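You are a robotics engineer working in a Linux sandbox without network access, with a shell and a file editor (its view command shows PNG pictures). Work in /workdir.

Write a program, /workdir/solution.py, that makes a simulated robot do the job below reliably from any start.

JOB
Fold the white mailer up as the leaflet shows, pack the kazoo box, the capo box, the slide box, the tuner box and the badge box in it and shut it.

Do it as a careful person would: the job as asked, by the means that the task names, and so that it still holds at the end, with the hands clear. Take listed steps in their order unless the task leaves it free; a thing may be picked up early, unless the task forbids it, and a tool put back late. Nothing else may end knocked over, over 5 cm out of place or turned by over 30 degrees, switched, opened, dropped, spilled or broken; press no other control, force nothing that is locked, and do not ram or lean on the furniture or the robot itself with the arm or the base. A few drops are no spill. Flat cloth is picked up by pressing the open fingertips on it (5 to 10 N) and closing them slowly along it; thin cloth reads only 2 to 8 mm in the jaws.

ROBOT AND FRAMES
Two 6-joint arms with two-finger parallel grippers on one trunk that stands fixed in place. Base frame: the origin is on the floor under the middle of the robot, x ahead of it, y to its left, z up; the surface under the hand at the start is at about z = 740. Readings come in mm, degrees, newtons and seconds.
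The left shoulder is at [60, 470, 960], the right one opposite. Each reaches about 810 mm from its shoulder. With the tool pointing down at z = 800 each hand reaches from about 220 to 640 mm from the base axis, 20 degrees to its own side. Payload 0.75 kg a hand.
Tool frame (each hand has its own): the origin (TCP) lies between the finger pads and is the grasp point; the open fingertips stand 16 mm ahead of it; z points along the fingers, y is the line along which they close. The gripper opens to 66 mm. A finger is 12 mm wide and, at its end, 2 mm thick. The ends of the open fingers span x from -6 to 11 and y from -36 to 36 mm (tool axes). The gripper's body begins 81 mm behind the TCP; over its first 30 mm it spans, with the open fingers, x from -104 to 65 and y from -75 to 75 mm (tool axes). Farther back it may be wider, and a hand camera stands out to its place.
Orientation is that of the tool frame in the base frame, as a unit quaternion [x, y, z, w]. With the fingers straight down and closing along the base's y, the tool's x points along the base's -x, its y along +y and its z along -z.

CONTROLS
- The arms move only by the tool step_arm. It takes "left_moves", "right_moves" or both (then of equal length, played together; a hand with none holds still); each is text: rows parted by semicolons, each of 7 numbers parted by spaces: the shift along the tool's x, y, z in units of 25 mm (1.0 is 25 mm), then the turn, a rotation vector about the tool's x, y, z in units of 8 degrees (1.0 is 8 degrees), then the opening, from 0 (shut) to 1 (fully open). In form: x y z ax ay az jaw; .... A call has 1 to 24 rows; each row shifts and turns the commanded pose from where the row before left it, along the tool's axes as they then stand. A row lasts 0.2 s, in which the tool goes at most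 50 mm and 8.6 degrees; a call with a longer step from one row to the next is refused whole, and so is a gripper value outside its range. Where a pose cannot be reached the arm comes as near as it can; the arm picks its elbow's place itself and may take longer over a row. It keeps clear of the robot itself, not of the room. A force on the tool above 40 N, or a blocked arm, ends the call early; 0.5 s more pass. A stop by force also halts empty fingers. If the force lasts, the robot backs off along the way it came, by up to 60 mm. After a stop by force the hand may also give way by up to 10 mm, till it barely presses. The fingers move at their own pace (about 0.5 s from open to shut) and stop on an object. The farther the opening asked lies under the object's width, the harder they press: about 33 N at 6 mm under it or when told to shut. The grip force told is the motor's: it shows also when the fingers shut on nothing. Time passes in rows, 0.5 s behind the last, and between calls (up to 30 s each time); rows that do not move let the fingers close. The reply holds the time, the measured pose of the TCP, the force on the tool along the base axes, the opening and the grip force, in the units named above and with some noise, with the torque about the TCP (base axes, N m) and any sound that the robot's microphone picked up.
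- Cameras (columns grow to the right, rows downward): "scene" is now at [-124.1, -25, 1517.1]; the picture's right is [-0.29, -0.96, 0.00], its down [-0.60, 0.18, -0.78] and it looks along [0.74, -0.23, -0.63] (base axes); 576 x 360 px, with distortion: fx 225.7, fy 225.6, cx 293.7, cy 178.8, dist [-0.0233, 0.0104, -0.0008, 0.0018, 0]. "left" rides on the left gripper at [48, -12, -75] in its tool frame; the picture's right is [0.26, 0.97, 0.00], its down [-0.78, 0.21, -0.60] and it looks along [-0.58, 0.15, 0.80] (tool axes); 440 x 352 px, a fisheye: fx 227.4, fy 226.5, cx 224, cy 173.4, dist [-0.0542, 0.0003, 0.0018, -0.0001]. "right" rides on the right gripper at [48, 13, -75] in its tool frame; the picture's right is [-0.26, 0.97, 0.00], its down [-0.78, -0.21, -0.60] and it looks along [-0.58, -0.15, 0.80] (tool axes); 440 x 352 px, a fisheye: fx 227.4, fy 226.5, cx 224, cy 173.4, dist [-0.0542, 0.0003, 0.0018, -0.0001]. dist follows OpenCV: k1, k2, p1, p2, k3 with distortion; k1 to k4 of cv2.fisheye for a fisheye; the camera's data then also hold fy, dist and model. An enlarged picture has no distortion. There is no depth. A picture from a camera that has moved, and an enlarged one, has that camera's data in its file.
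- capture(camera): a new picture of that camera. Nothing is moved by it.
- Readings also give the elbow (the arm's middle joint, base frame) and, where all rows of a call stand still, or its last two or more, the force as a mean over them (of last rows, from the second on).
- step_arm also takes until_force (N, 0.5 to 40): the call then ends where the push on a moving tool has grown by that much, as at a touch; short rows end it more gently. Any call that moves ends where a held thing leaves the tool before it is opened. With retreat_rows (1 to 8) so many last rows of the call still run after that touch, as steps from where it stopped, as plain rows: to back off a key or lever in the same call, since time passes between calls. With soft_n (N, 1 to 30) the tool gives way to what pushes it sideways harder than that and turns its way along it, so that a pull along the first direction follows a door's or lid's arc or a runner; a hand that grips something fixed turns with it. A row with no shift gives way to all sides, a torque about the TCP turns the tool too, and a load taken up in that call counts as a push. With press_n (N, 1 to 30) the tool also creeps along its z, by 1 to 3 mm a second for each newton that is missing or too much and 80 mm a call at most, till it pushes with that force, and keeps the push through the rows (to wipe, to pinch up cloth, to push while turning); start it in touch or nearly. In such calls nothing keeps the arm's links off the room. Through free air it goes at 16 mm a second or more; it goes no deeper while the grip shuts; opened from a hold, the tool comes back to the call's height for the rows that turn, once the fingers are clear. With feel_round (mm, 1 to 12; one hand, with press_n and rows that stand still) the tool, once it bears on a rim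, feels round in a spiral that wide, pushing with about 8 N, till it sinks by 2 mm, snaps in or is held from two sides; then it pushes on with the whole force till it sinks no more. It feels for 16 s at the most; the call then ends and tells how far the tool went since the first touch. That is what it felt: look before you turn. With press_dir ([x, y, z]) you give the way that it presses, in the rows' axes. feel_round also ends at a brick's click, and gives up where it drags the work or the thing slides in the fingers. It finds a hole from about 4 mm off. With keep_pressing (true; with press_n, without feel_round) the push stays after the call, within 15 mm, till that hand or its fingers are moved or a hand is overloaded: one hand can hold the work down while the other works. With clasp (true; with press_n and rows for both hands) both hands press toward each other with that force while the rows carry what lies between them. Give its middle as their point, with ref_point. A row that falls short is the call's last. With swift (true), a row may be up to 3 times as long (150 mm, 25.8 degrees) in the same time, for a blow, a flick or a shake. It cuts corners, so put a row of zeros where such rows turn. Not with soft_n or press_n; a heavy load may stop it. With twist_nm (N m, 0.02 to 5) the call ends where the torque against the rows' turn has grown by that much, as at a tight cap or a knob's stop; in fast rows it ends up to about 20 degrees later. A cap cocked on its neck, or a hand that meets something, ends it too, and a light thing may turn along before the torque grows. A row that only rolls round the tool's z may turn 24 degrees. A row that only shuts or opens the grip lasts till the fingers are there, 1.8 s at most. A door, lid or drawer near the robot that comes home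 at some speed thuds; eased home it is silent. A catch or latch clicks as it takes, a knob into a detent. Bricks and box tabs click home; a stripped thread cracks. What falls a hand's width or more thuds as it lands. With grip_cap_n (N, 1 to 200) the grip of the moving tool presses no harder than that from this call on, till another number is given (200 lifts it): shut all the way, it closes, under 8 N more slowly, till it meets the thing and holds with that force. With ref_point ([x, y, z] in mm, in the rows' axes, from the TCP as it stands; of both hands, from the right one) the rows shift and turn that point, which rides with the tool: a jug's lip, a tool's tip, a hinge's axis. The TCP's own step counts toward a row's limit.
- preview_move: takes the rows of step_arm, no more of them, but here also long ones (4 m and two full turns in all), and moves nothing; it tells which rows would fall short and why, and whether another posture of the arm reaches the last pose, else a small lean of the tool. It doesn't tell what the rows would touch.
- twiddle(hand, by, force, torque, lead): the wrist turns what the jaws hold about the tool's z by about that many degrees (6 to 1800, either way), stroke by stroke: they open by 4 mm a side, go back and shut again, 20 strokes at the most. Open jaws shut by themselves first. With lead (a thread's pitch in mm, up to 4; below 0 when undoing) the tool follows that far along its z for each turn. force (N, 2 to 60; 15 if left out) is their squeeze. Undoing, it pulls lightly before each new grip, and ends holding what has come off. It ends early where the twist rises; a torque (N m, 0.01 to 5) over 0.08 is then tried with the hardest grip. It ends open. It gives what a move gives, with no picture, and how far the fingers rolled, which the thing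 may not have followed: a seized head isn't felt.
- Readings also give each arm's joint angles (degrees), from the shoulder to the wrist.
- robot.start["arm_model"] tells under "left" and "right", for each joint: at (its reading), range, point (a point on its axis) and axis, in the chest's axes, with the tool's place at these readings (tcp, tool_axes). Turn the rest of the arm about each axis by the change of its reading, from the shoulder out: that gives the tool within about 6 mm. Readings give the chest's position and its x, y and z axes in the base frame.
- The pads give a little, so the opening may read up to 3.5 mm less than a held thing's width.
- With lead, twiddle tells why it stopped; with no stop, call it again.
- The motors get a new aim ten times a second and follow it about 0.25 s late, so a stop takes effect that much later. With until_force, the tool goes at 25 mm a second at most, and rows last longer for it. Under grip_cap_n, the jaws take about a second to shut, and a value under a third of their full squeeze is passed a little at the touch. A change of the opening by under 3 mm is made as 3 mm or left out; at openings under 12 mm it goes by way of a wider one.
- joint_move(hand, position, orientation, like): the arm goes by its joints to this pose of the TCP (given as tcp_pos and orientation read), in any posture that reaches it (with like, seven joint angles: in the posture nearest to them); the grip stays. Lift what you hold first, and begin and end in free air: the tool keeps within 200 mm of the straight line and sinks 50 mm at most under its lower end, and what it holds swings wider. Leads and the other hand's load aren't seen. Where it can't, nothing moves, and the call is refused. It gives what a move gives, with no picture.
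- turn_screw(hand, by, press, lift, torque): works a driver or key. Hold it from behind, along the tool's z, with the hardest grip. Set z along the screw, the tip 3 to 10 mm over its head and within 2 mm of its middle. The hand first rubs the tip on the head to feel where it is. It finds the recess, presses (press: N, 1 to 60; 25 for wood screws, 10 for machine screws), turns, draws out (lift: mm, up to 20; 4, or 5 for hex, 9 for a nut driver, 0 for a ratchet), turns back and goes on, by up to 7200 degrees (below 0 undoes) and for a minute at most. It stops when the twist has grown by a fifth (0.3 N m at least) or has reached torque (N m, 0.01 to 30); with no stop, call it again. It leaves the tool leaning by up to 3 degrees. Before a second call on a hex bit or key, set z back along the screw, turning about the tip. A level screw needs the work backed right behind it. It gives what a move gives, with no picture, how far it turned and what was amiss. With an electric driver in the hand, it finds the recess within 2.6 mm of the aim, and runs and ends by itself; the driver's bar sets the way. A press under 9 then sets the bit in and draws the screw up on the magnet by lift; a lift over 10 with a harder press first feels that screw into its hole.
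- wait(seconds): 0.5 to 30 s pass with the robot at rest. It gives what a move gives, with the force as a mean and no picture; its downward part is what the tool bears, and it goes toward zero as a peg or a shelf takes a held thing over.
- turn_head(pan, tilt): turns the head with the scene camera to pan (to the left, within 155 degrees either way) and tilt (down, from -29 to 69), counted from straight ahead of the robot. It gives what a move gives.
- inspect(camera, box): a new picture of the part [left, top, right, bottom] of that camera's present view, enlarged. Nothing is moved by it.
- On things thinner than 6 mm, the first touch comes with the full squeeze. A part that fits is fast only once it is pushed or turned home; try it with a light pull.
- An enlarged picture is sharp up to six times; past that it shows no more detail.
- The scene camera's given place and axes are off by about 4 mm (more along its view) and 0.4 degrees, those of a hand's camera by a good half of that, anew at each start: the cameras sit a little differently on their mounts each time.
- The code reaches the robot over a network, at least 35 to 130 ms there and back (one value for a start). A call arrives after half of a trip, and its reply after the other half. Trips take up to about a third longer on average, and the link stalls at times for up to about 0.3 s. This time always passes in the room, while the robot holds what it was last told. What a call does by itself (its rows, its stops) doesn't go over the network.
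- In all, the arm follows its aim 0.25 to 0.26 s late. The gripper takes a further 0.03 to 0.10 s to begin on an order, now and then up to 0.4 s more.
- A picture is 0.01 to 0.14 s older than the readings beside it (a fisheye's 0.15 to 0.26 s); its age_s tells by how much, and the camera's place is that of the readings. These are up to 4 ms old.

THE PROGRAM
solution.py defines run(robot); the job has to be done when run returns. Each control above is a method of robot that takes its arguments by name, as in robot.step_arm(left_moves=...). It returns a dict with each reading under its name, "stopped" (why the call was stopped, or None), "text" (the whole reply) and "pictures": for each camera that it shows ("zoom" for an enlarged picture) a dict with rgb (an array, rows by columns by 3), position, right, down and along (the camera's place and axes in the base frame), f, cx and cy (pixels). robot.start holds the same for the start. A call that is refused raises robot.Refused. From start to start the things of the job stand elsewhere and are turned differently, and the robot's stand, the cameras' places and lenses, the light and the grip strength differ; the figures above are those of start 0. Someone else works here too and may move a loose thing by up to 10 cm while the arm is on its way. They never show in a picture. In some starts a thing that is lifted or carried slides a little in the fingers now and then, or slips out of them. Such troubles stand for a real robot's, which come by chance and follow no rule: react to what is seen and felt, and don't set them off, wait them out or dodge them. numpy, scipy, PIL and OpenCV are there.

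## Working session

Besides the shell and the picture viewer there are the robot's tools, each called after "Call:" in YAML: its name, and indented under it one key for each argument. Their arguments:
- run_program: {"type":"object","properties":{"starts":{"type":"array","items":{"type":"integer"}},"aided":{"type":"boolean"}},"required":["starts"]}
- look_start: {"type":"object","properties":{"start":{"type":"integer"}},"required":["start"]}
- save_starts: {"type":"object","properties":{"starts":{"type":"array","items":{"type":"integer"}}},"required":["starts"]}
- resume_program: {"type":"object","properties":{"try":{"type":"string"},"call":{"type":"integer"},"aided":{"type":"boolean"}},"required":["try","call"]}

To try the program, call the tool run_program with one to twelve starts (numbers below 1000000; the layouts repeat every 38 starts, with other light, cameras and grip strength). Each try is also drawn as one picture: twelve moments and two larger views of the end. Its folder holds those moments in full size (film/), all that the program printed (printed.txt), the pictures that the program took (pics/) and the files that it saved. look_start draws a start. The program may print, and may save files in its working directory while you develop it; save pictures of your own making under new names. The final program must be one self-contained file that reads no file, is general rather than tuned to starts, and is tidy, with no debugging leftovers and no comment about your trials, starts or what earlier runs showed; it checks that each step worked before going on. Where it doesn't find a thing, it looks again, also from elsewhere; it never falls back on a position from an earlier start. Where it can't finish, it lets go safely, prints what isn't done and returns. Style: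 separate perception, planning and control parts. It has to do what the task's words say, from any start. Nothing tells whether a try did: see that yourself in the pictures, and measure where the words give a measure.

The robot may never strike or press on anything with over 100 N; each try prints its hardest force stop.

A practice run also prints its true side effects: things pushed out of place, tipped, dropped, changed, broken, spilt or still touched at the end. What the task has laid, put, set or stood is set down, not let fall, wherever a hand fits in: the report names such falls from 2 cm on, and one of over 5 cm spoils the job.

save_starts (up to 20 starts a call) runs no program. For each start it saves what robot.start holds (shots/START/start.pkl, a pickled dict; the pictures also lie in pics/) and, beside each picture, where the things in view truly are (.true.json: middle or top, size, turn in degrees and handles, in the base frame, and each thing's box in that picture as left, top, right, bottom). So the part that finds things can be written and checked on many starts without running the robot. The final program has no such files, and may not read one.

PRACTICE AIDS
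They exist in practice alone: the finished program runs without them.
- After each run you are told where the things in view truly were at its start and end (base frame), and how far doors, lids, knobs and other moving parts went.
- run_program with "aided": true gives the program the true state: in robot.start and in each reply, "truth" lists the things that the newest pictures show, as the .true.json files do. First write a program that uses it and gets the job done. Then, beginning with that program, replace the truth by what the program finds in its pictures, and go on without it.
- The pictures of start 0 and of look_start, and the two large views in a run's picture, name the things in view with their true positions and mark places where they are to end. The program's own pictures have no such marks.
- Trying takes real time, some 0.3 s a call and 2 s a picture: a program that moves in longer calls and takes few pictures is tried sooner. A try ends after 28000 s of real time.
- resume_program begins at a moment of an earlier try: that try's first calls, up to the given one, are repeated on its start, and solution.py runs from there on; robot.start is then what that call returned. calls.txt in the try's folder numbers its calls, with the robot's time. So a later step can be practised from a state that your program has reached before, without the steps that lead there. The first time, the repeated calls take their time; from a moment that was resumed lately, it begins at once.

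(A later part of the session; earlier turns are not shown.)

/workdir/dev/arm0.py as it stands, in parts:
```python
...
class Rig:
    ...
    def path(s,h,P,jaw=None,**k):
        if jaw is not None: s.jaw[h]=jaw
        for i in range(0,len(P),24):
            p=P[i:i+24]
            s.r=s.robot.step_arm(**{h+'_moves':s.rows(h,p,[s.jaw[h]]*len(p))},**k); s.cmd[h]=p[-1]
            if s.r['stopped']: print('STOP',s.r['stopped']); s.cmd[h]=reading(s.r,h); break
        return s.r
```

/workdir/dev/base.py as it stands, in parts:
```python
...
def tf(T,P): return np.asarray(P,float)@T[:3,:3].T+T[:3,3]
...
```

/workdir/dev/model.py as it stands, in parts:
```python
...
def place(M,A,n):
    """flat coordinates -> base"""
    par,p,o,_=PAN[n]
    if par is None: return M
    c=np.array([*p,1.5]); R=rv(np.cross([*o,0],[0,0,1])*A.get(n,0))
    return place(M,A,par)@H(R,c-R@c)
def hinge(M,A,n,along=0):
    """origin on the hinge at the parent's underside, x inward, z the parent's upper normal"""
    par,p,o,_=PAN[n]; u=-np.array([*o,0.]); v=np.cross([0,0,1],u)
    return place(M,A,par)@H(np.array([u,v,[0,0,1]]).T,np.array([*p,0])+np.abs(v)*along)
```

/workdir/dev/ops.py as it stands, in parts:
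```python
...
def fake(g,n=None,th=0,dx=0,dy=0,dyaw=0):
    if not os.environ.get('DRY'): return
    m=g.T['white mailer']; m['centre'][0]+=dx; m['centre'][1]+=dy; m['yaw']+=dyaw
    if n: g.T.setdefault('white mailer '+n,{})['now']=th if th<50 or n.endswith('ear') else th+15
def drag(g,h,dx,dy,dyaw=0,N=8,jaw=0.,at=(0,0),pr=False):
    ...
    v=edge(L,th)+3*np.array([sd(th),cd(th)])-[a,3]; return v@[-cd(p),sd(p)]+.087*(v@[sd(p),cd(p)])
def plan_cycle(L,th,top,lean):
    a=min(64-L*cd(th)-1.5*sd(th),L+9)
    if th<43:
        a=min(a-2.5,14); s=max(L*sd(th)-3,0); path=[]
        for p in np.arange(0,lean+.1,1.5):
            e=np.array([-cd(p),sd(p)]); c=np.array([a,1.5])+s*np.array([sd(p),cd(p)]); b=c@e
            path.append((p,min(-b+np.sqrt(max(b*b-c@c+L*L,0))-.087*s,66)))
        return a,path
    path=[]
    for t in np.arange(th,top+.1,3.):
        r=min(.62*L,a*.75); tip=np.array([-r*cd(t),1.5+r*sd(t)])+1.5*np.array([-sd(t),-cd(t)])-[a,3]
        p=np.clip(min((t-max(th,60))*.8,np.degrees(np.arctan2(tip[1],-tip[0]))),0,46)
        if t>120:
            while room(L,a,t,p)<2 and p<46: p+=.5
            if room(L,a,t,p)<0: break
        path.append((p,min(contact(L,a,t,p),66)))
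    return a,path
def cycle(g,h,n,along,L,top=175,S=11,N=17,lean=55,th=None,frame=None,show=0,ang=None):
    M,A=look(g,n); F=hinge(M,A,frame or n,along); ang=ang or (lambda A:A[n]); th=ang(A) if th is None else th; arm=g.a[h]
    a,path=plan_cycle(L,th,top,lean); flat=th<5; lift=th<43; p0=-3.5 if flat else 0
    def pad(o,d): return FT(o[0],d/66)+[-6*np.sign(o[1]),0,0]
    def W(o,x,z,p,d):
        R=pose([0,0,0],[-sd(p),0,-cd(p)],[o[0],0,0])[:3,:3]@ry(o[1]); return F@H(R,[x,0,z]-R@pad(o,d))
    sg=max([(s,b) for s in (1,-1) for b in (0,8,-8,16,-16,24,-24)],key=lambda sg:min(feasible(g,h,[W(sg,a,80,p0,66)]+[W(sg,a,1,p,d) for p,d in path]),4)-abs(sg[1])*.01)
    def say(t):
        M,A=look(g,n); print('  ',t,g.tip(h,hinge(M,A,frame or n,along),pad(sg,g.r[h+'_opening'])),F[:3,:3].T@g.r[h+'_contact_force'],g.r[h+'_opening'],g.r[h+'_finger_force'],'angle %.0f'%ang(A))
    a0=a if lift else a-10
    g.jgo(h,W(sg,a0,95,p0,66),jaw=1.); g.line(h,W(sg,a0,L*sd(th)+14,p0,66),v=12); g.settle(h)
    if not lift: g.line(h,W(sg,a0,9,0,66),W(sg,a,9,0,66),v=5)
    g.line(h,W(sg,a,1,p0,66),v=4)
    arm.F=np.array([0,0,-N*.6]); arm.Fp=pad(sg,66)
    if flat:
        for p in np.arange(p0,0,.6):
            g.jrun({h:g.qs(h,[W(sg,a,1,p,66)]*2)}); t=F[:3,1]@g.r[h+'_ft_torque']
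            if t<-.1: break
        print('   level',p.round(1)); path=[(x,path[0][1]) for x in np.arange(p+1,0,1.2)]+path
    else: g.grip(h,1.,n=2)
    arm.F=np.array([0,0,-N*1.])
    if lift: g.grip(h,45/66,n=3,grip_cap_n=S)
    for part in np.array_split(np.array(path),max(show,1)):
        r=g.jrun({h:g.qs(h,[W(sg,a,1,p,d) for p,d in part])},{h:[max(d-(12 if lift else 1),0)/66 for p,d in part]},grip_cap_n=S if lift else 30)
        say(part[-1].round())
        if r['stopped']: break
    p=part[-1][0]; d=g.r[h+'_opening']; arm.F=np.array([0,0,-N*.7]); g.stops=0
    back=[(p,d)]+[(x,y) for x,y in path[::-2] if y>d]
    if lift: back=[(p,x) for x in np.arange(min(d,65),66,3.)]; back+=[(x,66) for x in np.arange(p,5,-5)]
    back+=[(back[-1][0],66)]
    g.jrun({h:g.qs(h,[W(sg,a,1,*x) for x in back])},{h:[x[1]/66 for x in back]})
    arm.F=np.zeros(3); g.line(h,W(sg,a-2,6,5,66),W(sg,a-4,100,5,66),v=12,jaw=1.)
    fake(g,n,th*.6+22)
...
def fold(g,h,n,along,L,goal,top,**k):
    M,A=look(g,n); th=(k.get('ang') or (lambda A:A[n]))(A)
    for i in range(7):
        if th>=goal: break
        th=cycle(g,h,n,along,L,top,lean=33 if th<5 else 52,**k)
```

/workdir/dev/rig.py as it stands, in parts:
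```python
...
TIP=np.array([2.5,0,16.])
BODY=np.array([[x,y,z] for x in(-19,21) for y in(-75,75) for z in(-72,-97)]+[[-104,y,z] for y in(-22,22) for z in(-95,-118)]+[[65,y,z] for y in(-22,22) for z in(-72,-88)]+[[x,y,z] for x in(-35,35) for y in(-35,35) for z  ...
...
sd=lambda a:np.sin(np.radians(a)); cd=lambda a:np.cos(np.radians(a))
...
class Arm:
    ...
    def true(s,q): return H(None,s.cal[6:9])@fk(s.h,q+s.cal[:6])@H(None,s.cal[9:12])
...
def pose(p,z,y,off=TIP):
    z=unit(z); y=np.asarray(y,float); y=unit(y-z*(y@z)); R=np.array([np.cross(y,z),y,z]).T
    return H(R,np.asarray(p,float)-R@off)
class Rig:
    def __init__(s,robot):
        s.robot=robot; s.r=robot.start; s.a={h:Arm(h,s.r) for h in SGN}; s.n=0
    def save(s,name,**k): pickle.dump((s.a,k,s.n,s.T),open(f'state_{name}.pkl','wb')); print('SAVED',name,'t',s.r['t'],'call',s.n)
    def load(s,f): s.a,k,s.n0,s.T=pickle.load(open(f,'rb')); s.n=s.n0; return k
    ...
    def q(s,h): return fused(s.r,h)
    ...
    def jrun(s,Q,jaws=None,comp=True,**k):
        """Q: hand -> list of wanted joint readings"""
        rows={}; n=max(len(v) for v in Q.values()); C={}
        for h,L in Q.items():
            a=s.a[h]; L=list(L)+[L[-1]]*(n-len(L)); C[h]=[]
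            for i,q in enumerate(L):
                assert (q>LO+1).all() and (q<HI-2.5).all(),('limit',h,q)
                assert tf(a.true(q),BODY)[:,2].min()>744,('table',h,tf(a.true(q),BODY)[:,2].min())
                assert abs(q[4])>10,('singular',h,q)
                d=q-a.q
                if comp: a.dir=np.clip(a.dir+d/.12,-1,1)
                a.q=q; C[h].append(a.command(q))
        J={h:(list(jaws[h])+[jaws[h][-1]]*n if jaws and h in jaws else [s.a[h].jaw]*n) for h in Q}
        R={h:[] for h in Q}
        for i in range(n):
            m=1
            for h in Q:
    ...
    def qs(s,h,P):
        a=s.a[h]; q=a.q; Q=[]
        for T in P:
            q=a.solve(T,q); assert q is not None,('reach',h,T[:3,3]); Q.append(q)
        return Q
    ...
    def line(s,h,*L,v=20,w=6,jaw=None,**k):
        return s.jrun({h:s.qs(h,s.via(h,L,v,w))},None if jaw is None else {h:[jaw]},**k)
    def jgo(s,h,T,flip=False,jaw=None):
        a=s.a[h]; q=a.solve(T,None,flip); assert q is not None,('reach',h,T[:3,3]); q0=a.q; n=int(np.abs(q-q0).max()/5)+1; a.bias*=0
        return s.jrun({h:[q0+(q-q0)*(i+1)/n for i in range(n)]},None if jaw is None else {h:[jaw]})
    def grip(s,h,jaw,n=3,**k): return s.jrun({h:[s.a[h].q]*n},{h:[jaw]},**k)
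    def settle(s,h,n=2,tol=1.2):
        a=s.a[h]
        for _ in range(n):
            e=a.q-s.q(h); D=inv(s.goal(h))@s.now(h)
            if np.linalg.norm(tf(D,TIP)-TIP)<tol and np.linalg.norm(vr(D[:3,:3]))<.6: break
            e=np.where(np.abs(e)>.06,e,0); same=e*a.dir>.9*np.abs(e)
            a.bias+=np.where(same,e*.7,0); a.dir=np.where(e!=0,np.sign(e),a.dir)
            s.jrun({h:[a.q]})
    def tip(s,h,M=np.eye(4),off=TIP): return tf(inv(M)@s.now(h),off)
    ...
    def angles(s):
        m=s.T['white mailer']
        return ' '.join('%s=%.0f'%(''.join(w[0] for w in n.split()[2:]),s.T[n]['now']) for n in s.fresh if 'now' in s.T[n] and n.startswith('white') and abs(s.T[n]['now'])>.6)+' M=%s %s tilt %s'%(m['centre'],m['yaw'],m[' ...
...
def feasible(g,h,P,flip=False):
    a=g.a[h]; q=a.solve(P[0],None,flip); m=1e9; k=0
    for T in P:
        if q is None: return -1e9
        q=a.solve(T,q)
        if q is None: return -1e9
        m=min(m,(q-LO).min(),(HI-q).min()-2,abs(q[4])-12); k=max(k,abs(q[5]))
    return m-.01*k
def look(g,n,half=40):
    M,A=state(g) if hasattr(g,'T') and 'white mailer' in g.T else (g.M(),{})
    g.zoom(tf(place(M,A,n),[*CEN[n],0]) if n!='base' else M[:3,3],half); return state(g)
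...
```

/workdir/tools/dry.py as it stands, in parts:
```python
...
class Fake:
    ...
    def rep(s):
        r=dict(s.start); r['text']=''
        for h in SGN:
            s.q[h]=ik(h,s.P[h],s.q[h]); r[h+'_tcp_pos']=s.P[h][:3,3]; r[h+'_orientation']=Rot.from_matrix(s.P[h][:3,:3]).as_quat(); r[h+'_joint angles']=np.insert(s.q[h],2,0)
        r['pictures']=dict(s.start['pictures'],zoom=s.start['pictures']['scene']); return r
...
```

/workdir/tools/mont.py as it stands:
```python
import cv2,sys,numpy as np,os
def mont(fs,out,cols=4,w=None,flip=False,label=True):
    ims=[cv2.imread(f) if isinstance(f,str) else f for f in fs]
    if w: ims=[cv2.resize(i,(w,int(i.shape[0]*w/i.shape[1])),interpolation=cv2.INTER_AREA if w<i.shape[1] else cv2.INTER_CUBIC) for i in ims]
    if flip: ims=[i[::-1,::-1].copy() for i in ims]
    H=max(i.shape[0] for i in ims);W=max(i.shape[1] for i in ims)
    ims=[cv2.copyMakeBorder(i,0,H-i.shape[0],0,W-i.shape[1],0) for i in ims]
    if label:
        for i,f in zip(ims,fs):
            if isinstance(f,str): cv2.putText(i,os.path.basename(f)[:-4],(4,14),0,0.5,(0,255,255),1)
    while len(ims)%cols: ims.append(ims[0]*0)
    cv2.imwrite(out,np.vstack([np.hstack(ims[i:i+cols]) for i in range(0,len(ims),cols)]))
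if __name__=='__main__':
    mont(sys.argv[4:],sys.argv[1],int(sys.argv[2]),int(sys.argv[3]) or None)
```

```bash
cd /workdir; python3 - <<'E'
import sys,glob; sys.path.insert(0,'tools')
from mont import mont
f=sorted(glob.glob('runs/028_start24/pics/*_zoom.png')); print(len(f),[x[-12:-9] for x in f])
mont(f[-9:],'view/a.png',3,520)
E
```

```text
31 ['005', '017', '018', '028', '029', '042', '043', '044', '058', '060', '064', '065', '079', '081', '085', '086', '097', '100', '104', '105', '116', '118', '122', '123', '133', '136', '139', '140', '151', '153', '157']
```

View /workdir/view/a.png

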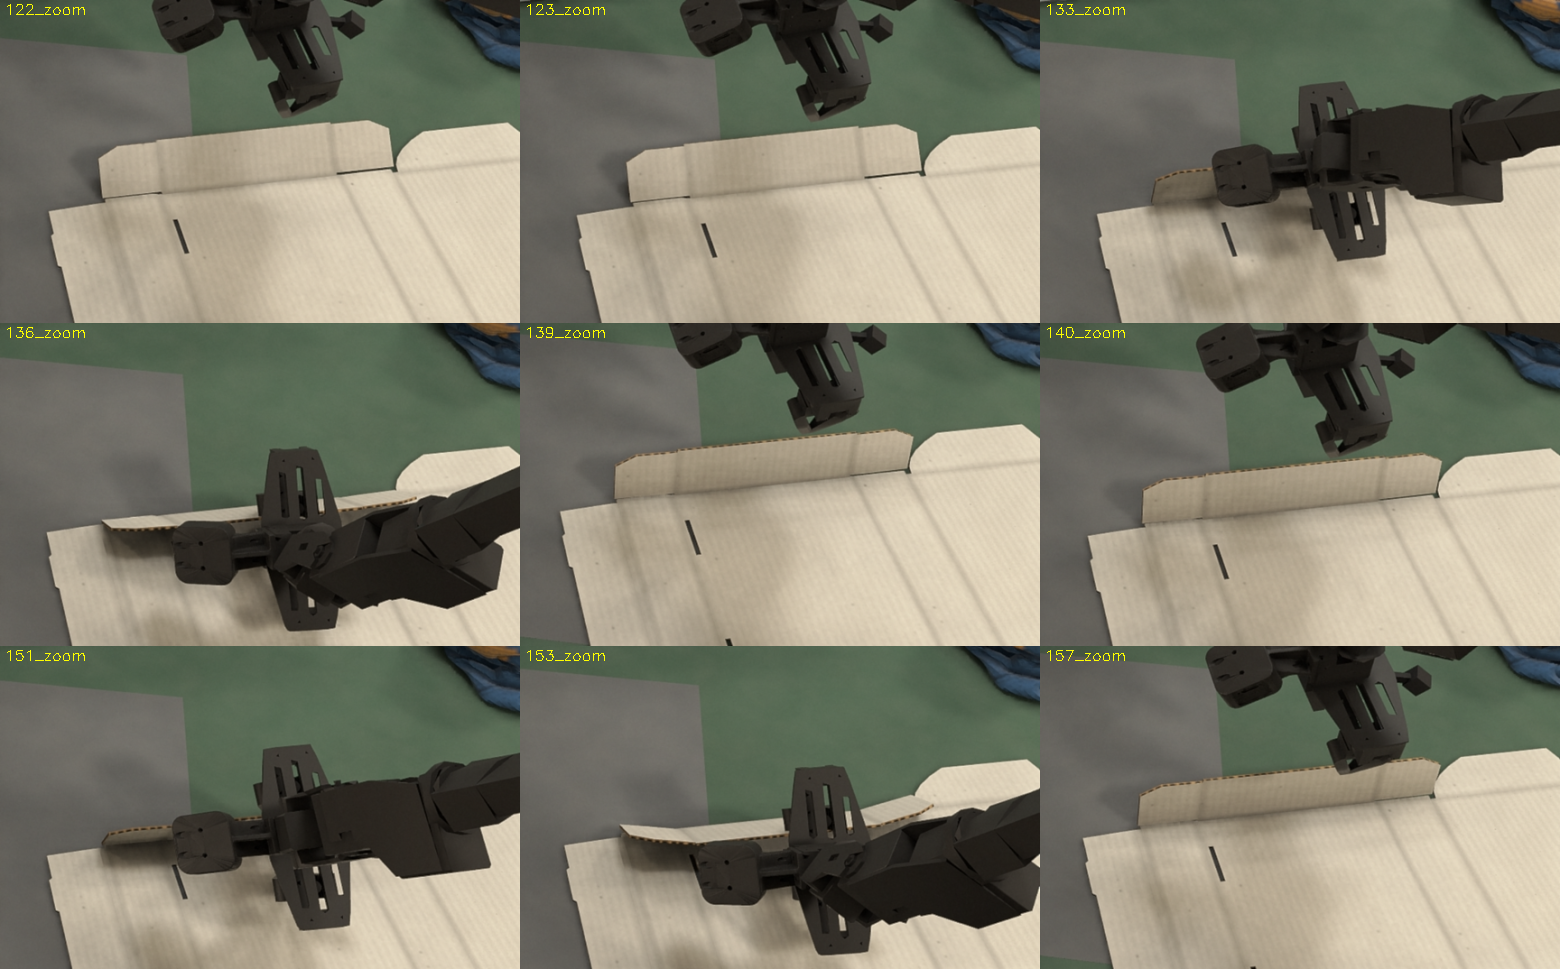

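```bash
cd /workdir; python3 - <<'E'
s=open('dev/rig.py').read()
s=s.replace("                assert abs(q[4])>10","                B=tf(a.true(q),BODY); assert not ((B[:,0]<185)&(B[:,2]<840)).any(),('platform',B[:,0].min())\n                assert abs(q[4])>10")
s=s.replace("abs(q[4])-12); k","abs(q[4])-12); B=tf(T,BODY); m=min(m,np.maximum(B[:,0]-185,B[:,2]-840).min(),B[:,2].min()-741); k")
open('dev/rig.py','w').write(s)
E
cat >> dev/ops.py <<'E'
def ear(g,h,n,top=158,d=42,dep=13):
    M,A=look(g,n); s=-1 if 'left' in n else 1; t=-1 if 'front' in n else 1; e0=A.get(n,0)
    def W(o,e,dep,jaw=0):
        return place(M,{**A,n:e},n)@pose([s*(156.8-dep),t*(88.2+d),1.5],[-s,0,0],[0,0,o])
    o=max((1,-1),key=lambda o:feasible(g,h,[W(o,e0,-50)]+[W(o,e,dep) for e in np.arange(e0,top+1,10)]))
    g.jgo(h,W(o,e0,-60),jaw=.4); g.line(h,W(o,e0,dep),v=8); g.settle(h); g.grip(h,0,n=5,grip_cap_n=15)
    g.jrun({h:g.qs(h,[W(o,x,dep) for x in np.arange(e0+4,top+1,4)])}); rep(g,h,top,n)
    e=.56*(top-14); g.jrun({h:g.qs(h,[W(o,x,dep) for x in np.arange(top,e-1,-6)])})
    g.grip(h,.35); g.line(h,W(o,e,-60),v=10); fake(g,n,e); rep(g,h,n,n)
E
cat > solution.py <<'E'
import sys; sys.path.insert(0,'/workdir/dev')
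from ops import *
def run(robot):
    g=Rig(robot); g.load('/workdir/runs/028_start24/state_1.pkl'); h='right'
    drag(g,h,65,-20,N=12)
    fold(g,h,'right side',10,52.3,70,140,N=21,S=10)
    drag(g,h,390-g.M()[0,3],0,N=12)
    g.save('0')
    for n in ('left front ear','left back ear','right front ear','right back ear'): ear(g,h,n)
    g.save('1')
E
python3 tools/dry.py 24 runs/028_start24/state_1.pkl
```

```text
  File "/workdir/solution.py", line 5, in run
  File "/workdir/dev/ops.py", line 7, in drag
  File "/workdir/dev/rig.py", line 154, in look
  File "/workdir/dev/rig.py", line 135, in state
AttributeError: 'Rig' object has no attribute 'fresh'
```

```bash
cd /workdir; sed -i 's/s.a={h:Arm(h,s.r) for h in SGN}; s.n=0/s.a={h:Arm(h,s.r) for h in SGN}; s.n=0; s.fresh=[]/' dev/rig.py; python3 tools/dry.py 24 runs/028_start24/state_1.pkl
```

```text
dry ok 106 calls 999 rows
```

Call:
resume_program:
  try: "runs/028_start24"
  call: 130
  aided: true

```text
start 24: the program crashed; ended at 228 s after 30 calls; force stops 0; side effects: none; picture: runs/029_start24/film.png
truly, at the start (base frame, mm): white mailer middle [394.0, -132.0, 741.0], turned -165.0 degrees; kazoo box middle [549.0, 202.0, 760.0], turned -100.0 degrees; white mailer inside top [395.0, -134.0, 743.0], turned -165.0 degrees; capo box middle [478.0, 219.0, 759.0], turned -107.0 degrees; slide box middle [407.0, 236.0, 761.0], turned -98.0 degrees; tuner box middle [342.0, 297.0, 760.0], turned -106.0 degrees; badge box middle [322.0, 211.0, 758.0], turned -99.0 degrees; white mailer front wall middle [364.0, -18.0, 741.0], turned to -0.0 degrees (shut 90.0, open 0.0); order board middle [434.0, 230.0, 744.0], turned -103.0 degrees; white mailer wall top middle [357.0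, 11.0, 741.0], turned to -0.0 degrees (shut 90.0, open 0.0); white mailer inner wall middle [349.0, 39.0, 741.0], turned to -0.0 degrees (shut 90.0, open 0.0); white mailer right front ear middle [236.0, -52.0, 741.0], turned to -0.0 degrees (shut 90.0, open 0.0); white mailer right side middle [265.0, -166.0, 741.0], turned to 0.0 degrees (shut 90.0, open 0.0); white mailer left front ear middle [493.0, 15.0, 741.0], turned to -0.0 degrees (shut 90.0, open 0.0); white mailer left side middle [523.0, -99.0, 741.0], turned to 0.0 degrees (shut 90.0, open 0.0); white mailer back wall middle [424.0, -247.0, 741.0], turned to -0.0 degrees (shut 90.0, open 0.0)
truly, at the end (base frame, mm): white mailer middle [392.0, -265.0, 741.0], turned -167.0 degrees; kazoo box middle [549.0, 202.0, 760.0], turned -100.0 degrees; white mailer inside top [392.0, -266.0, 743.0], turned -167.0 degrees; capo box middle [478.0, 219.0, 759.0], turned -107.0 degrees; slide box middle [407.0, 236.0, 761.0], turned -98.0 degrees; tuner box middle [342.0, 297.0, 760.0], turned -106.0 degrees; badge box middle [322.0, 211.0, 758.0], turned -99.0 degrees; white mailer right side middle [262.0, -295.0, 742.0], turned to 0.1 degrees (shut 90.0, open 0.0); white mailer right back ear middle [289.0, -409.0, 742.0], turned to 0.2 degrees (shut 90.0, open 0.0); white mailer right front ear middle [235.0, -180.0, 742.0], turned to 0.1 degrees (shut 90.0, open 0.0); white mailer back wall middle [419.0, -380.0, 742.0], turned to 0.0 degrees (shut 90.0, open 0.0); white mailer front wall middle [365.0, -149.0, 742.0], turned to 0.1 degrees (shut 90.0, open 0.0); white mailer wall top middle [358.0, -120.0, 742.0], turned to 0.0 degrees (shut 90.0, open 0.0); white mailer right lid wing middle [325.0,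 -521.0, 742.0], turned to 0.0 degrees (shut 90.0, open 0.0); white mailer inner wall middle [351.0, -92.0, 742.0], turned to 0.0 degrees (shut 90.0, open 0.0); white mailer left side middle [501.0, -239.0, 768.0], turned to 78.6 degrees (shut 90.0, open 0.0)
truly, parts that move: white mailer front wall turns from 90 (shut) to 0 (open) degrees: -0 at the start, -0 to 0.3 on the way, 0.1 at the end; white mailer wall top turns from 90 (shut) to 0 (open) degrees: -0 at the start, -0.1 to -0 on the way, 0 at the end; white mailer inner wall turns from 90 (shut) to 0 (open) degrees: -0 at the start, -0 to -0 on the way, 0 at the end; white mailer right front ear turns from 90 (shut) to 0 (open) degrees: -0 at the start, -0.1 to 0.1 on the way, 0.1 at the end; white mailer right side turns from 90 (shut) to 0 (open) degrees: 0 at the start, 0 to 0.3 on the way, 0.1 at the end; white mailer left front ear turns from 90 (shut) to 0 (open) degrees: -0 at the start, -10 to 0.1 on the way, -0.7 at the end; white mailer left side turns from 90 (shut) to 0 (open) degrees: 0 at the start, 0 to 139.1 on the way, 78.6 at the end; white mailer back wall turns from 90 (shut) to 0 (open) degrees: -0 at the start, -0 to 0.1 on the way, 0 at the end
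drag [ 59. -17.] -1.6 -> [ 396. -262.]
   level -3.5
   [33. 59.] [10.8  1.1  1.1] [-5.4  2.6 13.1] 46.7 0.1 angle 0
cycle right side a=9 (1, 0) 0 -> 0 moved [-4. -3.] call 158
Traceback (most recent call last):
  File "solution.py", line 6, in run
    fold(g,h,'right side',10,52.3,70,140,N=21,S=10)
    ~~~~^^^^^^^^^^^^^^^^^^^^^^^^^^^^^^^^^^^^^^^^^^^
  File "/workdir/dev/ops.py", line 78, in fold
    th=cycle(g,h,n,along,L,top,lean=33 if th<5 else 52,**k)
  File "/workdir/dev/ops.py", line 50, in cycle
    g.jgo(h,W(sg,a0,95,p0,66),jaw=1.); g.line(h,W(sg,a0,L*sd(th)+14,p0,66),v=12); g.settle(h)
                                       ~~~~~~^^^^^^^^^^^^^^^^^^^^^^^^^^^^^^^^^^^
  File "/workdir/dev/rig.py", line 96, in line
    return s.jrun({h:s.qs(h,s.via(h,L,v,w))},None if jaw is None else {h:[jaw]},**k)
           ~~~~~~^^^^^^^^^^^^^^^^^^^^^^^^^^^^^^^^^^^^^^^^^^^^^^^^^^^^^^^^^^^^^^^^^^^
  File "/workdir/dev/rig.py", line 54, in jrun
    B=tf(a.true(q),BODY); assert not ((B[:,0]<185)&(B[:,2]<840)).any(),('platform',B[:,0].min())
                                 ^^^^^^^^^^^^^^^^^^^^^^^^^^^^^^^^^^^^^
AssertionError: ('platform', np.float64(183.1884091684891))
```

```bash
cd /workdir; python3 - <<'E'
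s=open('dev/ops.py').read()
old=s[s.index("    g.line(h,W(sg,a,1,p0,66),v=4)"):s.index("    if lift: g.grip(h,45/66")]
new='''    if flat:
        lev=lambda p:W(sg,a,-2-66*sd(p),p,66)
        g.line(h,lev(p0),v=4); arm.F=np.array([0,0,-N*.8]); arm.Fp=TIP; ts=[]
        for p in np.arange(p0,2,.5):
            g.jrun({h:g.qs(h,[lev(p)]*(1 if ts else 3))}); ts.append(F[:3,1]@g.r[h+'_ft_torque']); drop=max(ts)-ts[-1]
            if drop>.7 or drop>.35 and ts[-2]-ts[-1]<.08: break
        print('   level',p.round(1),(np.array(ts)*100).round()); path=[(x+p+2.6,y) for x,y in [(x,path[0][1]) for x in (-2,-1)]+path]
    else: g.line(h,W(sg,a,1,p0,66),v=4)
    arm.F=np.array([0,0,-N*1.]); arm.Fp=pad(sg,66)
    if not flat: g.grip(h,1.,n=2)
'''
s=s.replace(old,new).replace("p0=-3.5 if flat","p0=-6.5 if flat").replace("L*sd(th)+14,p0","L*sd(th)+(18 if flat else 12),p0")
open('dev/ops.py','w').write(s)
E
sed -i 's/drag(g,h,65,-20,N=12)/drag(g,h,85,-20,N=12)/' solution.py;  python3 tools/dry.py 24 runs/028_start24/state_1.pkl
```

```text
dry ok 118 calls 1015 rows
```

Call:
resume_program:
  try: "runs/028_start24"
  call: 130
  aided: true

```text
start 24: the program crashed; ended at 357 s after 104 calls; force stops 0; side effects: none; picture: runs/030_start24/film.png
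truly, at the start (base frame, mm): white mailer middle [394.0, -132.0, 741.0], turned -165.0 degrees; kazoo box middle [549.0, 202.0, 760.0], turned -100.0 degrees; white mailer inside top [395.0, -134.0, 743.0], turned -165.0 degrees; capo box middle [478.0, 219.0, 759.0], turned -107.0 degrees; slide box middle [407.0, 236.0, 761.0], turned -98.0 degrees; tuner box middle [342.0, 297.0, 760.0], turned -106.0 degrees; badge box middle [322.0, 211.0, 758.0], turned -99.0 degrees; white mailer front wall middle [364.0, -18.0, 741.0], turned to -0.0 degrees (shut 90.0, open 0.0); order board middle [434.0, 230.0, 744.0], turned -103.0 degrees; white mailer wall top middle [357.0, 11.0, 741.0], turned to -0.0 degrees (shut 90.0, open 0.0); white mailer inner wall middle [349.0, 39.0, 741.0], turned to -0.0 degrees (shut 90.0, open 0.0); white mailer right front ear middle [236.0, -52.0, 741.0], turned to -0.0 degrees (shut 90.0, open 0.0); white mailer right side middle [265.0, -166.0, 741.0], turned to 0.0 degrees (shut 90.0, open 0.0); white mailer left front ear middle [493.0, 15.0, 741.0], turned to -0.0 degrees (shut 90.0, open 0.0); white mailer left side middle [523.0, -99.0, 741.0], turned to 0.0 degrees (shut 90.0, open 0.0); white mailer back wall middle [424.0, -247.0, 741.0], turned to -0.0 degrees (shut 90.0, open 0.0)
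truly, at the end (base frame, mm): white mailer middle [396.0, -260.0, 742.0], turned -167.0 degrees; kazoo box middle [549.0, 202.0, 760.0], turned -100.0 degrees; white mailer inside top [397.0, -262.0, 743.0], turned -167.0 degrees; capo box middle [478.0, 219.0, 759.0], turned -107.0 degrees; slide box middle [407.0, 236.0, 761.0], turned -98.0 degrees; tuner box middle [342.0, 297.0, 760.0], turned -106.0 degrees; badge box middle [322.0, 211.0, 758.0], turned -99.0 degrees; white mailer right side middle [285.0, -287.0, 767.0], turned to 73.2 degrees (shut 90.0, open 0.0); white mailer left side middle [505.0, -234.0, 768.0], turned to 77.9 degrees (shut 90.0, open 0.0); white mailer front wall middle [369.0, -145.0, 742.0], turned to 0.1 degrees (shut 90.0, open 0.0); white mailer back wall middle [424.0, -375.0, 742.0], turned to -0.0 degrees (shut 90.0, open 0.0); white mailer right front ear middle [258.0, -172.0, 767.0], turned to -0.9 degrees (shut 90.0, open 0.0); white mailer right back ear middle [312.0, -401.0, 767.0], turned to -1.0 degrees (shut 90.0, open 0.0); white mailer wall top middle [362.0, -116.0, 742.0], turned to -0.0 degrees (shut 90.0, open 0.0); white mailer left front ear middle [478.0, -120.0, 767.0], turned to -0.6 degrees (shut 90.0, open 0.0); white mailer left back ear middle [533.0, -348.0, 767.0], turned to -0.6 degrees (shut 90.0, open 0.0)
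truly, parts that move: white mailer front wall turns from 90 (shut) to 0 (open) degrees: -0 at the start, -0 to 0.5 on the way, 0.1 at the end; white mailer wall top turns from 90 (shut) to 0 (open) degrees: -0 at the start, -0 to -0 on the way, -0 at the end; white mailer inner wall turns from 90 (shut) to 0 (open) degrees: -0 at the start, -0 to -0 on the way, -0 at the end; white mailer right front ear turns from 90 (shut) to 0 (open) degrees: -0 at the start, -3.2 to 0.2 on the way, -0.9 at the end; white mailer right side turns from 90 (shut) to 0 (open) degrees: 0 at the start, 0 to 136.1 on the way, 73.2 at the end; white mailer left front ear turns from 90 (shut) to 0 (open) degrees: -0 at the start, -0.7 to -0 on the way, -0.6 at the end; white mailer left side turns from 90 (shut) to 0 (open) degrees: 0 at the start, 0 to 79.2 on the way, 77.9 at the end; white mailer back wall turns from 90 (shut) to 0 (open) degrees: -0 at the start, -0 to 0.1 on the way, -0 at the end
drag [ 77. -16.] -2.4 -> [ 414. -261.]
   level -1.5 [ 36.  19.  17.  10.  15.  16.  26.  12.  21.  16. -36.]
   [34. 59.] [ 2.3 -0.5  1.2] [-8.   1.8 11. ] 45.5 0.1 angle 10
cycle right side a=9 (1, 0) 0 -> 10 moved [3. 0.] call 167
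   [51. 55.] [1.9 0.2 1.1] [-16.    0.   19.9] 49.0 10.1 angle 62
cycle right side a=10 (1, 0) 10 -> 27 moved [4. 0.] call 180
   [51. 47.] [ 4.6 -2.4  1.6] [-14.2  -1.5  19.5] 42.0 9.2 angle 83
cycle right side a=14 (1, 0) 27 -> 41 moved [7. 1.] call 194
   [51. 34.] [ 9.4 -0.9  1.1] [-13.5  -1.1  15.5] 21.5 0.2 angle 117
cycle right side a=14 (1, 0) 41 -> 61 moved [1. 1.] call 208
   [46. 22.] [32.8 -0.1  0.7] [-16.5  -2.7  22.1] 20.3 0.0 angle 136
cycle right side a=37 (1, 0) 61 -> 74 moved [0. 0.] call 222
drag [-33.  -1.] 1.3 -> [ 396. -260.]
SAVED 0 t 357.2 call 233
Traceback (most recent call last):
  File "solution.py", line 9, in run
    for n in ('left front ear','left back ear','right front ear','right back ear'): ear(g,h,n)
                                                                                    ~~~^^^^^^^
  File "/workdir/dev/ops.py", line 85, in ear
    g.jgo(h,W(o,e0,-60),jaw=.4); g.line(h,W(o,e0,dep),v=8); g.settle(h); g.grip(h,0,n=5,grip_cap_n=15)
    ~~~~~^^^^^^^^^^^^^^^^^^^^^^
  File "/workdir/dev/rig.py", line 98, in jgo
    a=s.a[h]; q=a.solve(T,None,flip); assert q is not None,('reach',h,T[:3,3]); q0=a.q; n=int(np.abs(q-q0).max()/5)+1; a.bias*=0
                                             ^^^^^^^^^^^^^
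AssertionError: ('reach', 'right', array([ 496. , -104.8,  864.9]))
```

```bash
cd /workdir; cat > solution.py <<'E'
import sys; sys.path.insert(0,'/workdir/dev')
from ops import *
def run(robot):
    g=Rig(robot); g.load('/workdir/runs/030_start24/state_0.pkl'); h='right'
    drag(g,h,-15,-65,N=12)
    for n in ('left front ear','left back ear','right front ear','right back ear'): ear(g,h,n)
    g.save('1')
E
python3 tools/dry.py 24 runs/030_start24/state_0.pkl
```

```text
8 rbe=-1 M=[381.0, -325.0, 742.0] -167.0 tilt 0
   158 jaw 0.0 0.0 F [0.2, 0.4, -0.2] rfe=-1 rs=73 lfe=81 ls=78 rbe=-1 M=[381.0, -325.0, 742.0] -167.0 tilt 0
   left back ear jaw 23.099999999999998 0.0 F [0.2, 0.4, -0.2] rfe=-1 rs=73 lfe=81 ls=78 rbe=-1 lbe=81 M=[381.0, -325.0, 742.0] -167.0 tilt 0

  File "/workdir/solution.py", line 6, in run
  File "/workdir/dev/ops.py", line 85, in ear
  File "/workdir/dev/rig.py", line 96, in line
  File "/workdir/dev/rig.py", line 54, in jrun
AssertionError: ('platform', np.float64(130.1627011071878))
```

```bash
cd /workdir; python3 - <<'E'
s=open('dev/ops.py').read()
old=s[s.index("    def W(o,e,dep,jaw=0):"):s.index("    o=max((1,-1),key=lambda o:feasible(g,h,[W(o,e0,-50)]")]
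new='''    side=n.split()[0]+' side'; B={**A,side:83}; c=[s*(156.8-dep/2),t*(88.2+d),1.5]; M2=H(None,(tf(place(M,A,n),c)-tf(place(M,B,n),c))*[1,1,0])@M
    def W(o,e,dep,jaw=0):
        return place(M2,{**B,n:e},n)@pose([s*(156.8-dep),t*(88.2+d),1.5],[-s,0,0],[0,0,o])
'''
s=s.replace(old,new)
open('dev/ops.py','w').write(s)
E
python3 tools/dry.py 24 runs/030_start24/state_0.pkl
```

```text
dry ok 40 calls 436 rows
```

Call:
resume_program:
  try: "runs/030_start24"
  call: 233
  aided: true

```text
start 24: the program ran to its end; ended at 482 s after 64 calls; force stops 0; side effects: none; picture: runs/031_start24/film.png
truly, at the start (base frame, mm): white mailer middle [394.0, -132.0, 741.0], turned -165.0 degrees; kazoo box middle [549.0, 202.0, 760.0], turned -100.0 degrees; white mailer inside top [395.0, -134.0, 743.0], turned -165.0 degrees; capo box middle [478.0, 219.0, 759.0], turned -107.0 degrees; slide box middle [407.0, 236.0, 761.0], turned -98.0 degrees; tuner box middle [342.0, 297.0, 760.0], turned -106.0 degrees; badge box middle [322.0, 211.0, 758.0], turned -99.0 degrees; white mailer front wall middle [364.0, -18.0, 741.0], turned to -0.0 degrees (shut 90.0, open 0.0); order board middle [434.0, 230.0, 744.0], turned -103.0 degrees; white mailer wall top middle [357.0, 11.0, 741.0], turned to -0.0 degrees (shut 90.0, open 0.0); white mailer inner wall middle [349.0, 39.0, 741.0], turned to -0.0 degrees (shut 90.0, open 0.0); white mailer right front ear middle [236.0, -52.0, 741.0], turned to -0.0 degrees (shut 90.0, open 0.0); white mailer right side middle [265.0, -166.0, 741.0], turned to 0.0 degrees (shut 90.0, open 0.0); white mailer left front ear middle [493.0, 15.0, 741.0], turned to -0.0 degrees (shut 90.0, open 0.0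); white mailer left side middle [523.0, -99.0, 741.0], turned to 0.0 degrees (shut 90.0, open 0.0); white mailer back wall middle [424.0, -247.0, 741.0], turned to -0.0 degrees (shut 90.0, open 0.0)
truly, at the end (base frame, mm): white mailer middle [353.0, -314.0, 741.0], turned -156.0 degrees; kazoo box middle [549.0, 202.0, 760.0], turned -100.0 degrees; white mailer inside top [353.0, -316.0, 743.0], turned -156.0 degrees; capo box middle [478.0, 219.0, 759.0], turned -107.0 degrees; slide box middle [407.0, 236.0, 761.0], turned -98.0 degrees; tuner box middle [342.0, 297.0, 760.0], turned -106.0 degrees; badge box middle [322.0, 211.0, 758.0], turned -99.0 degrees; white mailer right back ear middle [312.0, -440.0, 774.0], turned to 68.0 degrees (shut 90.0, open 0.0); white mailer right side middle [248.0, -360.0, 767.0], turned to 74.2 degrees (shut 90.0, open 0.0); white mailer back wall middle [400.0, -422.0, 742.0], turned to 0.0 degrees (shut 90.0, open 0.0); white mailer right lid wing middle [334.0, -578.0, 742.0], turned to 0.1 degrees (shut 90.0, open 0.0); white mailer left back ear middle [468.0, -368.0, 773.0], turned to 75.1 degrees (shut 90.0, open 0.0); white mailer lid middle [446.0, -526.0, 742.0], turned to -0.0 degrees (shut 90.0, open 0.0); white mailer right front ear middle [236.0, -262.0, 775.0], turned to 77.5 degrees (shut 90.0, open 0.0); white mailer left side middle [455.0, -269.0, 768.0], turned to 79.5 degrees (shut 90.0, open 0.0); white mailer front wall middle [305.0, -206.0, 742.0], turned to 0.6 degrees (shut 90.0, open 0.0)
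truly, parts that move: white mailer front wall turns from 90 (shut) to 0 (open) degrees: -0 at the start, -0 to 1 on the way, 0.6 at the end; white mailer wall top turns from 90 (shut) to 0 (open) degrees: -0 at the start, -0 to -0 on the way, -0 at the end; white mailer inner wall turns from 90 (shut) to 0 (open) degrees: -0 at the start, -0 to -0 on the way, -0 at the end; white mailer right front ear turns from 90 (shut) to 0 (open) degrees: -0 at the start, -1.6 to 152.2 on the way, 77.5 at the end; white mailer right side turns from 90 (shut) to 0 (open) degrees: 0 at the start, 0 to 136.1 on the way, 74.2 at the end; white mailer left front ear turns from 90 (shut) to 0 (open) degrees: -0 at the start, -1.3 to 152 on the way, 75.5 at the end; white mailer left side turns from 90 (shut) to 0 (open) degrees: 0 at the start, 0 to 84.5 on the way, 79.5 at the end; white mailer back wall turns from 90 (shut) to 0 (open) degrees: -0 at the start, -1.1 to 0.8 on the way, 0 at the end
drag [-13. -57.] 1.5 -> [ 383. -317.]
   158 jaw 2.0 17.6 F [-10.8, -5.1, 2.2] lfe=152 ls=84 rs=73 rfe=-1 M=[394.0, -323.0, 741.0] -162.0 tilt 0
   left front ear jaw 23.2 0.0 F [-2.3, -0.4, -5.7] lfe=76 ls=80 rfe=-1 rs=73 M=[392.0, -325.0, 742.0] -161.0 tilt 0
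   158 jaw 2.0 17.1 F [-10.3, -3.3, 0.9] lbe=151 ls=83 lfe=76 rs=73 rbe=-1 M=[394.0, -318.0, 742.0] -165.0 tilt 0
   left back ear jaw 23.2 0.0 F [-1.8, -0.4, -5.4] lbe=75 ls=80 lfe=76 rbe=-1 rs=73 M=[397.0, -316.0, 742.0] -166.0 tilt 0
   158 jaw 2.3 17.4 F [5.5, 6.0, -2.0] rfe=152 rs=84 fw=1 rbe=-1 lfe=76 ls=80 M=[384.0, -326.0, 742.0] -168.0 tilt 0
   right front ear jaw 23.2 0.1 F [0.0, -1.6, -6.2] rfe=78 rs=74 fw=1 lfe=76 ls=80 rbe=-1 M=[385.0, -328.0, 741.0] -169.0 tilt 0
   158 jaw 2.3 16.6 F [6.9, 1.3, -2.3] rbe=143 rs=86 rfe=78 lbe=75 ls=80 M=[353.0, -315.0, 742.0] -156.0 tilt 0
   right back ear jaw 23.2 0.0 F [-1.3, -0.1, -6.7] rbe=68 rs=74 lbe=75 rfe=78 ls=80 M=[353.0, -314.0, 741.0] -156.0 tilt 0
SAVED 1 t 481.8 call 297
```

```bash
cd /workdir; python3 - <<'E'
s=open('dev/ops.py').read()
s=s.replace("def plan_cycle(L,th,top,lean):","def plan_cycle(L,th,top,lean,amax=14):").replace("a=min(a-2.5,14)","a=min(a-2.5,amax)")
s=s.replace("show=0,ang=None):","show=0,ang=None,amax=14):").replace("plan_cycle(L,th,top,lean);","plan_cycle(L,th,top,lean,amax);")
s=s.replace("F=hinge(M,A,frame or n,along); ang","F=hinge(M,{},frame or n,along); ang")
open('dev/ops.py','w').write(s)
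E
cat > solution.py <<'E'
import sys; sys.path.insert(0,'/workdir/dev')
from ops import *
def run(robot):
    g=Rig(robot); g.load('/workdir/runs/031_start24/state_1.pkl'); h='right'
    drag(g,h,40,40,N=12)
    fold(g,h,'inner wall',0,51,42,110,N=21,S=10,amax=4,ang=lambda A:A['inner wall']+A.get('wall top',0))
    print(g.angles())
    g.save('0')
E
python3 tools/dry.py 24 runs/031_start24/state_1.pkl
```

```text
dry ok 50 calls 306 rows
```

Call:
resume_program:
  try: "runs/031_start24"
  call: 297
  aided: true

```text
start 24: the program ran to its end; ended at 605 s after 75 calls; force stops 0; side effects: none; picture: runs/032_start24/film.png
truly, at the start (base frame, mm): white mailer middle [394.0, -132.0, 741.0], turned -165.0 degrees; kazoo box middle [549.0, 202.0, 760.0], turned -100.0 degrees; white mailer inside top [395.0, -134.0, 743.0], turned -165.0 degrees; capo box middle [478.0, 219.0, 759.0], turned -107.0 degrees; slide box middle [407.0, 236.0, 761.0], turned -98.0 degrees; tuner box middle [342.0, 297.0, 760.0], turned -106.0 degrees; badge box middle [322.0, 211.0, 758.0], turned -99.0 degrees; white mailer front wall middle [364.0, -18.0, 741.0], turned to -0.0 degrees (shut 90.0, open 0.0); order board middle [434.0, 230.0, 744.0], turned -103.0 degrees; white mailer wall top middle [357.0, 11.0, 741.0], turned to -0.0 degrees (shut 90.0, open 0.0); white mailer inner wall middle [349.0, 39.0, 741.0], turned to -0.0 degrees (shut 90.0, open 0.0); white mailer right front ear middle [236.0, -52.0, 741.0], turned to -0.0 degrees (shut 90.0, open 0.0); white mailer right side middle [265.0, -166.0, 741.0], turned to 0.0 degrees (shut 90.0, open 0.0); white mailer left front ear middle [493.0, 15.0, 741.0], turned to -0.0 degrees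 (shut 90.0, open 0.0); white mailer left side middle [523.0, -99.0, 741.0], turned to 0.0 degrees (shut 90.0, open 0.0); white mailer back wall middle [424.0, -247.0, 741.0], turned to -0.0 degrees (shut 90.0, open 0.0)
truly, at the end (base frame, mm): white mailer middle [383.0, -288.0, 742.0], turned -156.0 degrees; kazoo box middle [549.0, 202.0, 760.0], turned -100.0 degrees; white mailer inside top [384.0, -290.0, 743.0], turned -156.0 degrees; capo box middle [478.0, 219.0, 759.0], turned -107.0 degrees; slide box middle [407.0, 236.0, 761.0], turned -98.0 degrees; tuner box middle [342.0, 297.0, 760.0], turned -106.0 degrees; badge box middle [322.0, 211.0, 758.0], turned -99.0 degrees; white mailer inner wall middle [317.0, -135.0, 763.0], turned to 52.5 degrees (shut 90.0, open 0.0); white mailer wall top middle [324.0, -153.0, 742.0], turned to 1.4 degrees (shut 90.0, open 0.0); white mailer front wall middle [336.0, -180.0, 742.0], turned to -0.1 degrees (shut 90.0, open 0.0); white mailer left front ear middle [422.0, -167.0, 773.0], turned to 75.5 degrees (shut 90.0, open 0.0); white mailer right front ear middle [266.0, -236.0, 775.0], turned to 77.5 degrees (shut 90.0, open 0.0); white mailer left side middle [486.0, -244.0, 768.0], turned to 79.3 degrees (shut 90.0, open 0.0); white mailer right side middle [279.0, -334.0, 767.0], turned to 73.8 degrees (shut 90.0, open 0.0); white mailer left back ear middle [498.0, -343.0, 773.0], turned to 75.0 degrees (shut 90.0, open 0.0); white mailer right back ear middle [343.0, -414.0, 775.0], turned to 67.9 degrees (shut 90.0, open 0.0)
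truly, parts that move: white mailer front wall turns from 90 (shut) to 0 (open) degrees: -0 at the start, -0.3 to 1 on the way, -0.1 at the end; white mailer wall top turns from 90 (shut) to 0 (open) degrees: -0 at the start, -0 to 13.2 on the way, 1.4 at the end; white mailer inner wall turns from 90 (shut) to 0 (open) degrees: -0 at the start, -0 to 105.6 on the way, 52.5 at the end; white mailer right front ear turns from 90 (shut) to 0 (open) degrees: -0 at the start, -1.6 to 152.2 on the way, 77.5 at the end; white mailer right side turns from 90 (shut) to 0 (open) degrees: 0 at the start, 0 to 86 on the way, 73.8 at the end; white mailer left front ear turns from 90 (shut) to 0 (open) degrees: -0 at the start, -1.3 to 152 on the way, 75.5 at the end; white mailer left side turns from 90 (shut) to 0 (open) degrees: 0 at the start, 0 to 84.5 on the way, 79.3 at the end; white mailer back wall turns from 90 (shut) to 0 (open) degrees: -0 at the start, -1.1 to 0.8 on the way, 0 at the end
drag [33. 31.] -1.5 -> [ 386. -283.]
   level -2.5 [ 35.  30.  20.  12.  11.  12.  18.  13. -41.]
   [33. 53.] [1.8 0.7 2. ] [-4.3  5.  19.8] 53.4 8.1 angle 38
cycle inner wall a=4 (-1, 0) -0 -> 6 moved [ 0. -2.] call 331
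   [51. 52.] [2.8 4.5 3.1] [-1.6 -1.1 25.4] 51.3 7.7 angle 61
cycle inner wall a=4 (-1, 0) 6 -> 23 moved [-2. -3.] call 344
   [51. 46.] [ 1.8 -0.6  3.7] [ 0.5 -3.8 23.4] 44.1 8.7 angle 80
cycle inner wall a=4 (-1, 0) 23 -> 38 moved [0. 0.] call 358
   [51. 38.] [ 4.4 -0.6  3. ] [ 2.5 -4.  18.1] 24.4 0.0 angle 114
cycle inner wall a=4 (-1, 0) 38 -> 54 moved [-1.  0.] call 372
iw=52 wt=1 lfe=76 rfe=78 ls=79 rs=74 lbe=75 rbe=68 M=[383.0, -288.0, 742.0] -156.0 tilt 0
SAVED 0 t 604.9 call 372
```

```bash
cd /workdir; cat >> dev/ops.py <<'E'
def hold(g,h,F,u,along,lean,N):
    a=g.a[h]; W=lambda z:F@pose([u+max(z,0)*.2,-along,z],[-sd(lean),0,-cd(lean)],[0,1,0])
    g.jgo(h,W(100),jaw=0.); g.line(h,W(10),v=12); g.settle(h); g.line(h,W(1),v=4); a.F=np.array([0,0,-N*1.]); a.Fp=TIP; g.grip(h,0,2)
    return W(110)
def roll(g,tilt=40,xl=55,xr=-50):
    L,R='left','right'; M,A=look(g,'front wall'); F=hinge(M,{},'front wall',0)
    up=hold(g,R,F,125,10,20,18); M,A=look(g,'front wall'); F=hinge(M,{},'front wall',0)
    W=lambda u,z:F@pose([u,-xl,z],[sd(tilt),0,-cd(tilt)],[0,1,0])
    g.jgo(L,W(-130,110),jaw=0.); g.line(L,W(-112,28),v=12); g.settle(L)
    arc=lambda a,b:[W(-72*cd(p),1.5+72*sd(p)) for p in np.arange(a,b+1,10)]
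    for P in ([W(-85,28)]+arc(30,50),arc(60,80),arc(90,100),[W(30,63),W(42,50)],[W(42,42)]):
        g.line(L,*P,v=5); rep(g,L,'roll','front wall',g.tip(L,F))
    g.a[R].F=np.zeros(3); g.line(R,up,v=12); M,A=rep(g,L,'off','front wall')
    g.save('roll')
E
cat > solution.py <<'E'
import sys; sys.path.insert(0,'/workdir/dev')
from ops import *
def run(robot):
    g=Rig(robot); g.load('/workdir/runs/032_start24/state_0.pkl'); h='right'
    drag(g,h,20,75,N=12)
    g.save('0')
    roll(g)
E
python3 tools/dry.py 24 runs/032_start24/state_0.pkl
```

```text
drag [20. 75.] 0.0 -> [ 403. -213.]
SAVED 0 t 0.0 call 382

  File "/workdir/solution.py", line 7, in run
  File "/workdir/dev/ops.py", line 98, in roll
  File "/workdir/dev/rig.py", line 99, in jgo
  File "/workdir/dev/rig.py", line 55, in jrun
AssertionError: ('singular', 'left', array([ 69.4,  23.6, 106.2, -11.5,   9.1,  12. ]))
```

```bash
cd /workdir; sed -i 's/assert abs(q\[4\])>10/assert abs(q[4])>5/' dev/rig.py; python3 tools/dry.py 24 runs/032_start24/state_0.pkl
```

```text
drag [20. 75.] 0.0 -> [ 403. -213.]
SAVED 0 t 0.0 call 382

  File "/workdir/solution.py", line 7, in run
  File "/workdir/dev/ops.py", line 98, in roll
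  File "/workdir/dev/rig.py", line 96, in line
  File "/workdir/dev/rig.py", line 55, in jrun
AssertionError: ('singular', 'left', array([ 69.3,  29.1, 105.1, -18.3,   4.7,  18.8]))
```

```bash
cd /workdir; sed -i 's/roll(g)/roll(g,30)/' solution.py; python3 tools/dry.py 24 runs/032_start24/state_0.pkl
```

```text
drag [20. 75.] 0.0 -> [ 403. -213.]
SAVED 0 t 0.0 call 382

  File "/workdir/solution.py", line 7, in run
  File "/workdir/dev/ops.py", line 98, in roll
  File "/workdir/dev/rig.py", line 96, in line
  File "/workdir/dev/rig.py", line 54, in jrun
AssertionError: ('platform', np.float64(171.8896970653961))
```

```bash
cd /workdir; sed -i 's/drag(g,h,20,75/drag(g,h,45,85/' solution.py; python3 tools/dry.py 24 runs/032_start24/state_0.pkl
```

```text
]
   roll jaw 0.0 0.1 F [0.1, 0.2, -0.5] wt=1 iw=52 rfe=78 rs=74 lfe=76 ls=79 rbe=68 lbe=75 M=[428.0, -203.0, 742.0] -156.0 tilt 0 [ -7.4 -56.3  83.8]
   roll jaw 0.0 0.1 F [0.1, 0.2, -0.5] wt=1 iw=52 rfe=78 rs=74 lfe=76 ls=79 rbe=68 lbe=75 M=[428.0, -203.0, 742.0] -156.0 tilt 0 [ 17.2 -56.3  84.8]

  File "/workdir/solution.py", line 7, in run
  File "/workdir/dev/ops.py", line 101, in roll
  File "/workdir/dev/rig.py", line 96, in line
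  File "/workdir/dev/rig.py", line 86, in qs
AssertionError: ('reach', 'left', array([ 353.9, -171.9,  808.4]))
```

```bash
cd /workdir; sed -i 's/W=lambda u,z:F@pose(\[u,-xl,z\],\[sd(tilt),0,-cd(tilt)\],\[0,1,0\])/tl=lambda u:np.interp(u,[-80,30],[tilt,45]); W=lambda u,z:F@pose([u,-xl,z],[sd(tl(u)),0,-cd(tl(u))],[0,1,0])/' dev/ops.py; python3 tools/dry.py 24 runs/032_start24/state_0.pkl
```

```text
dry ok 19 calls 143 rows
```

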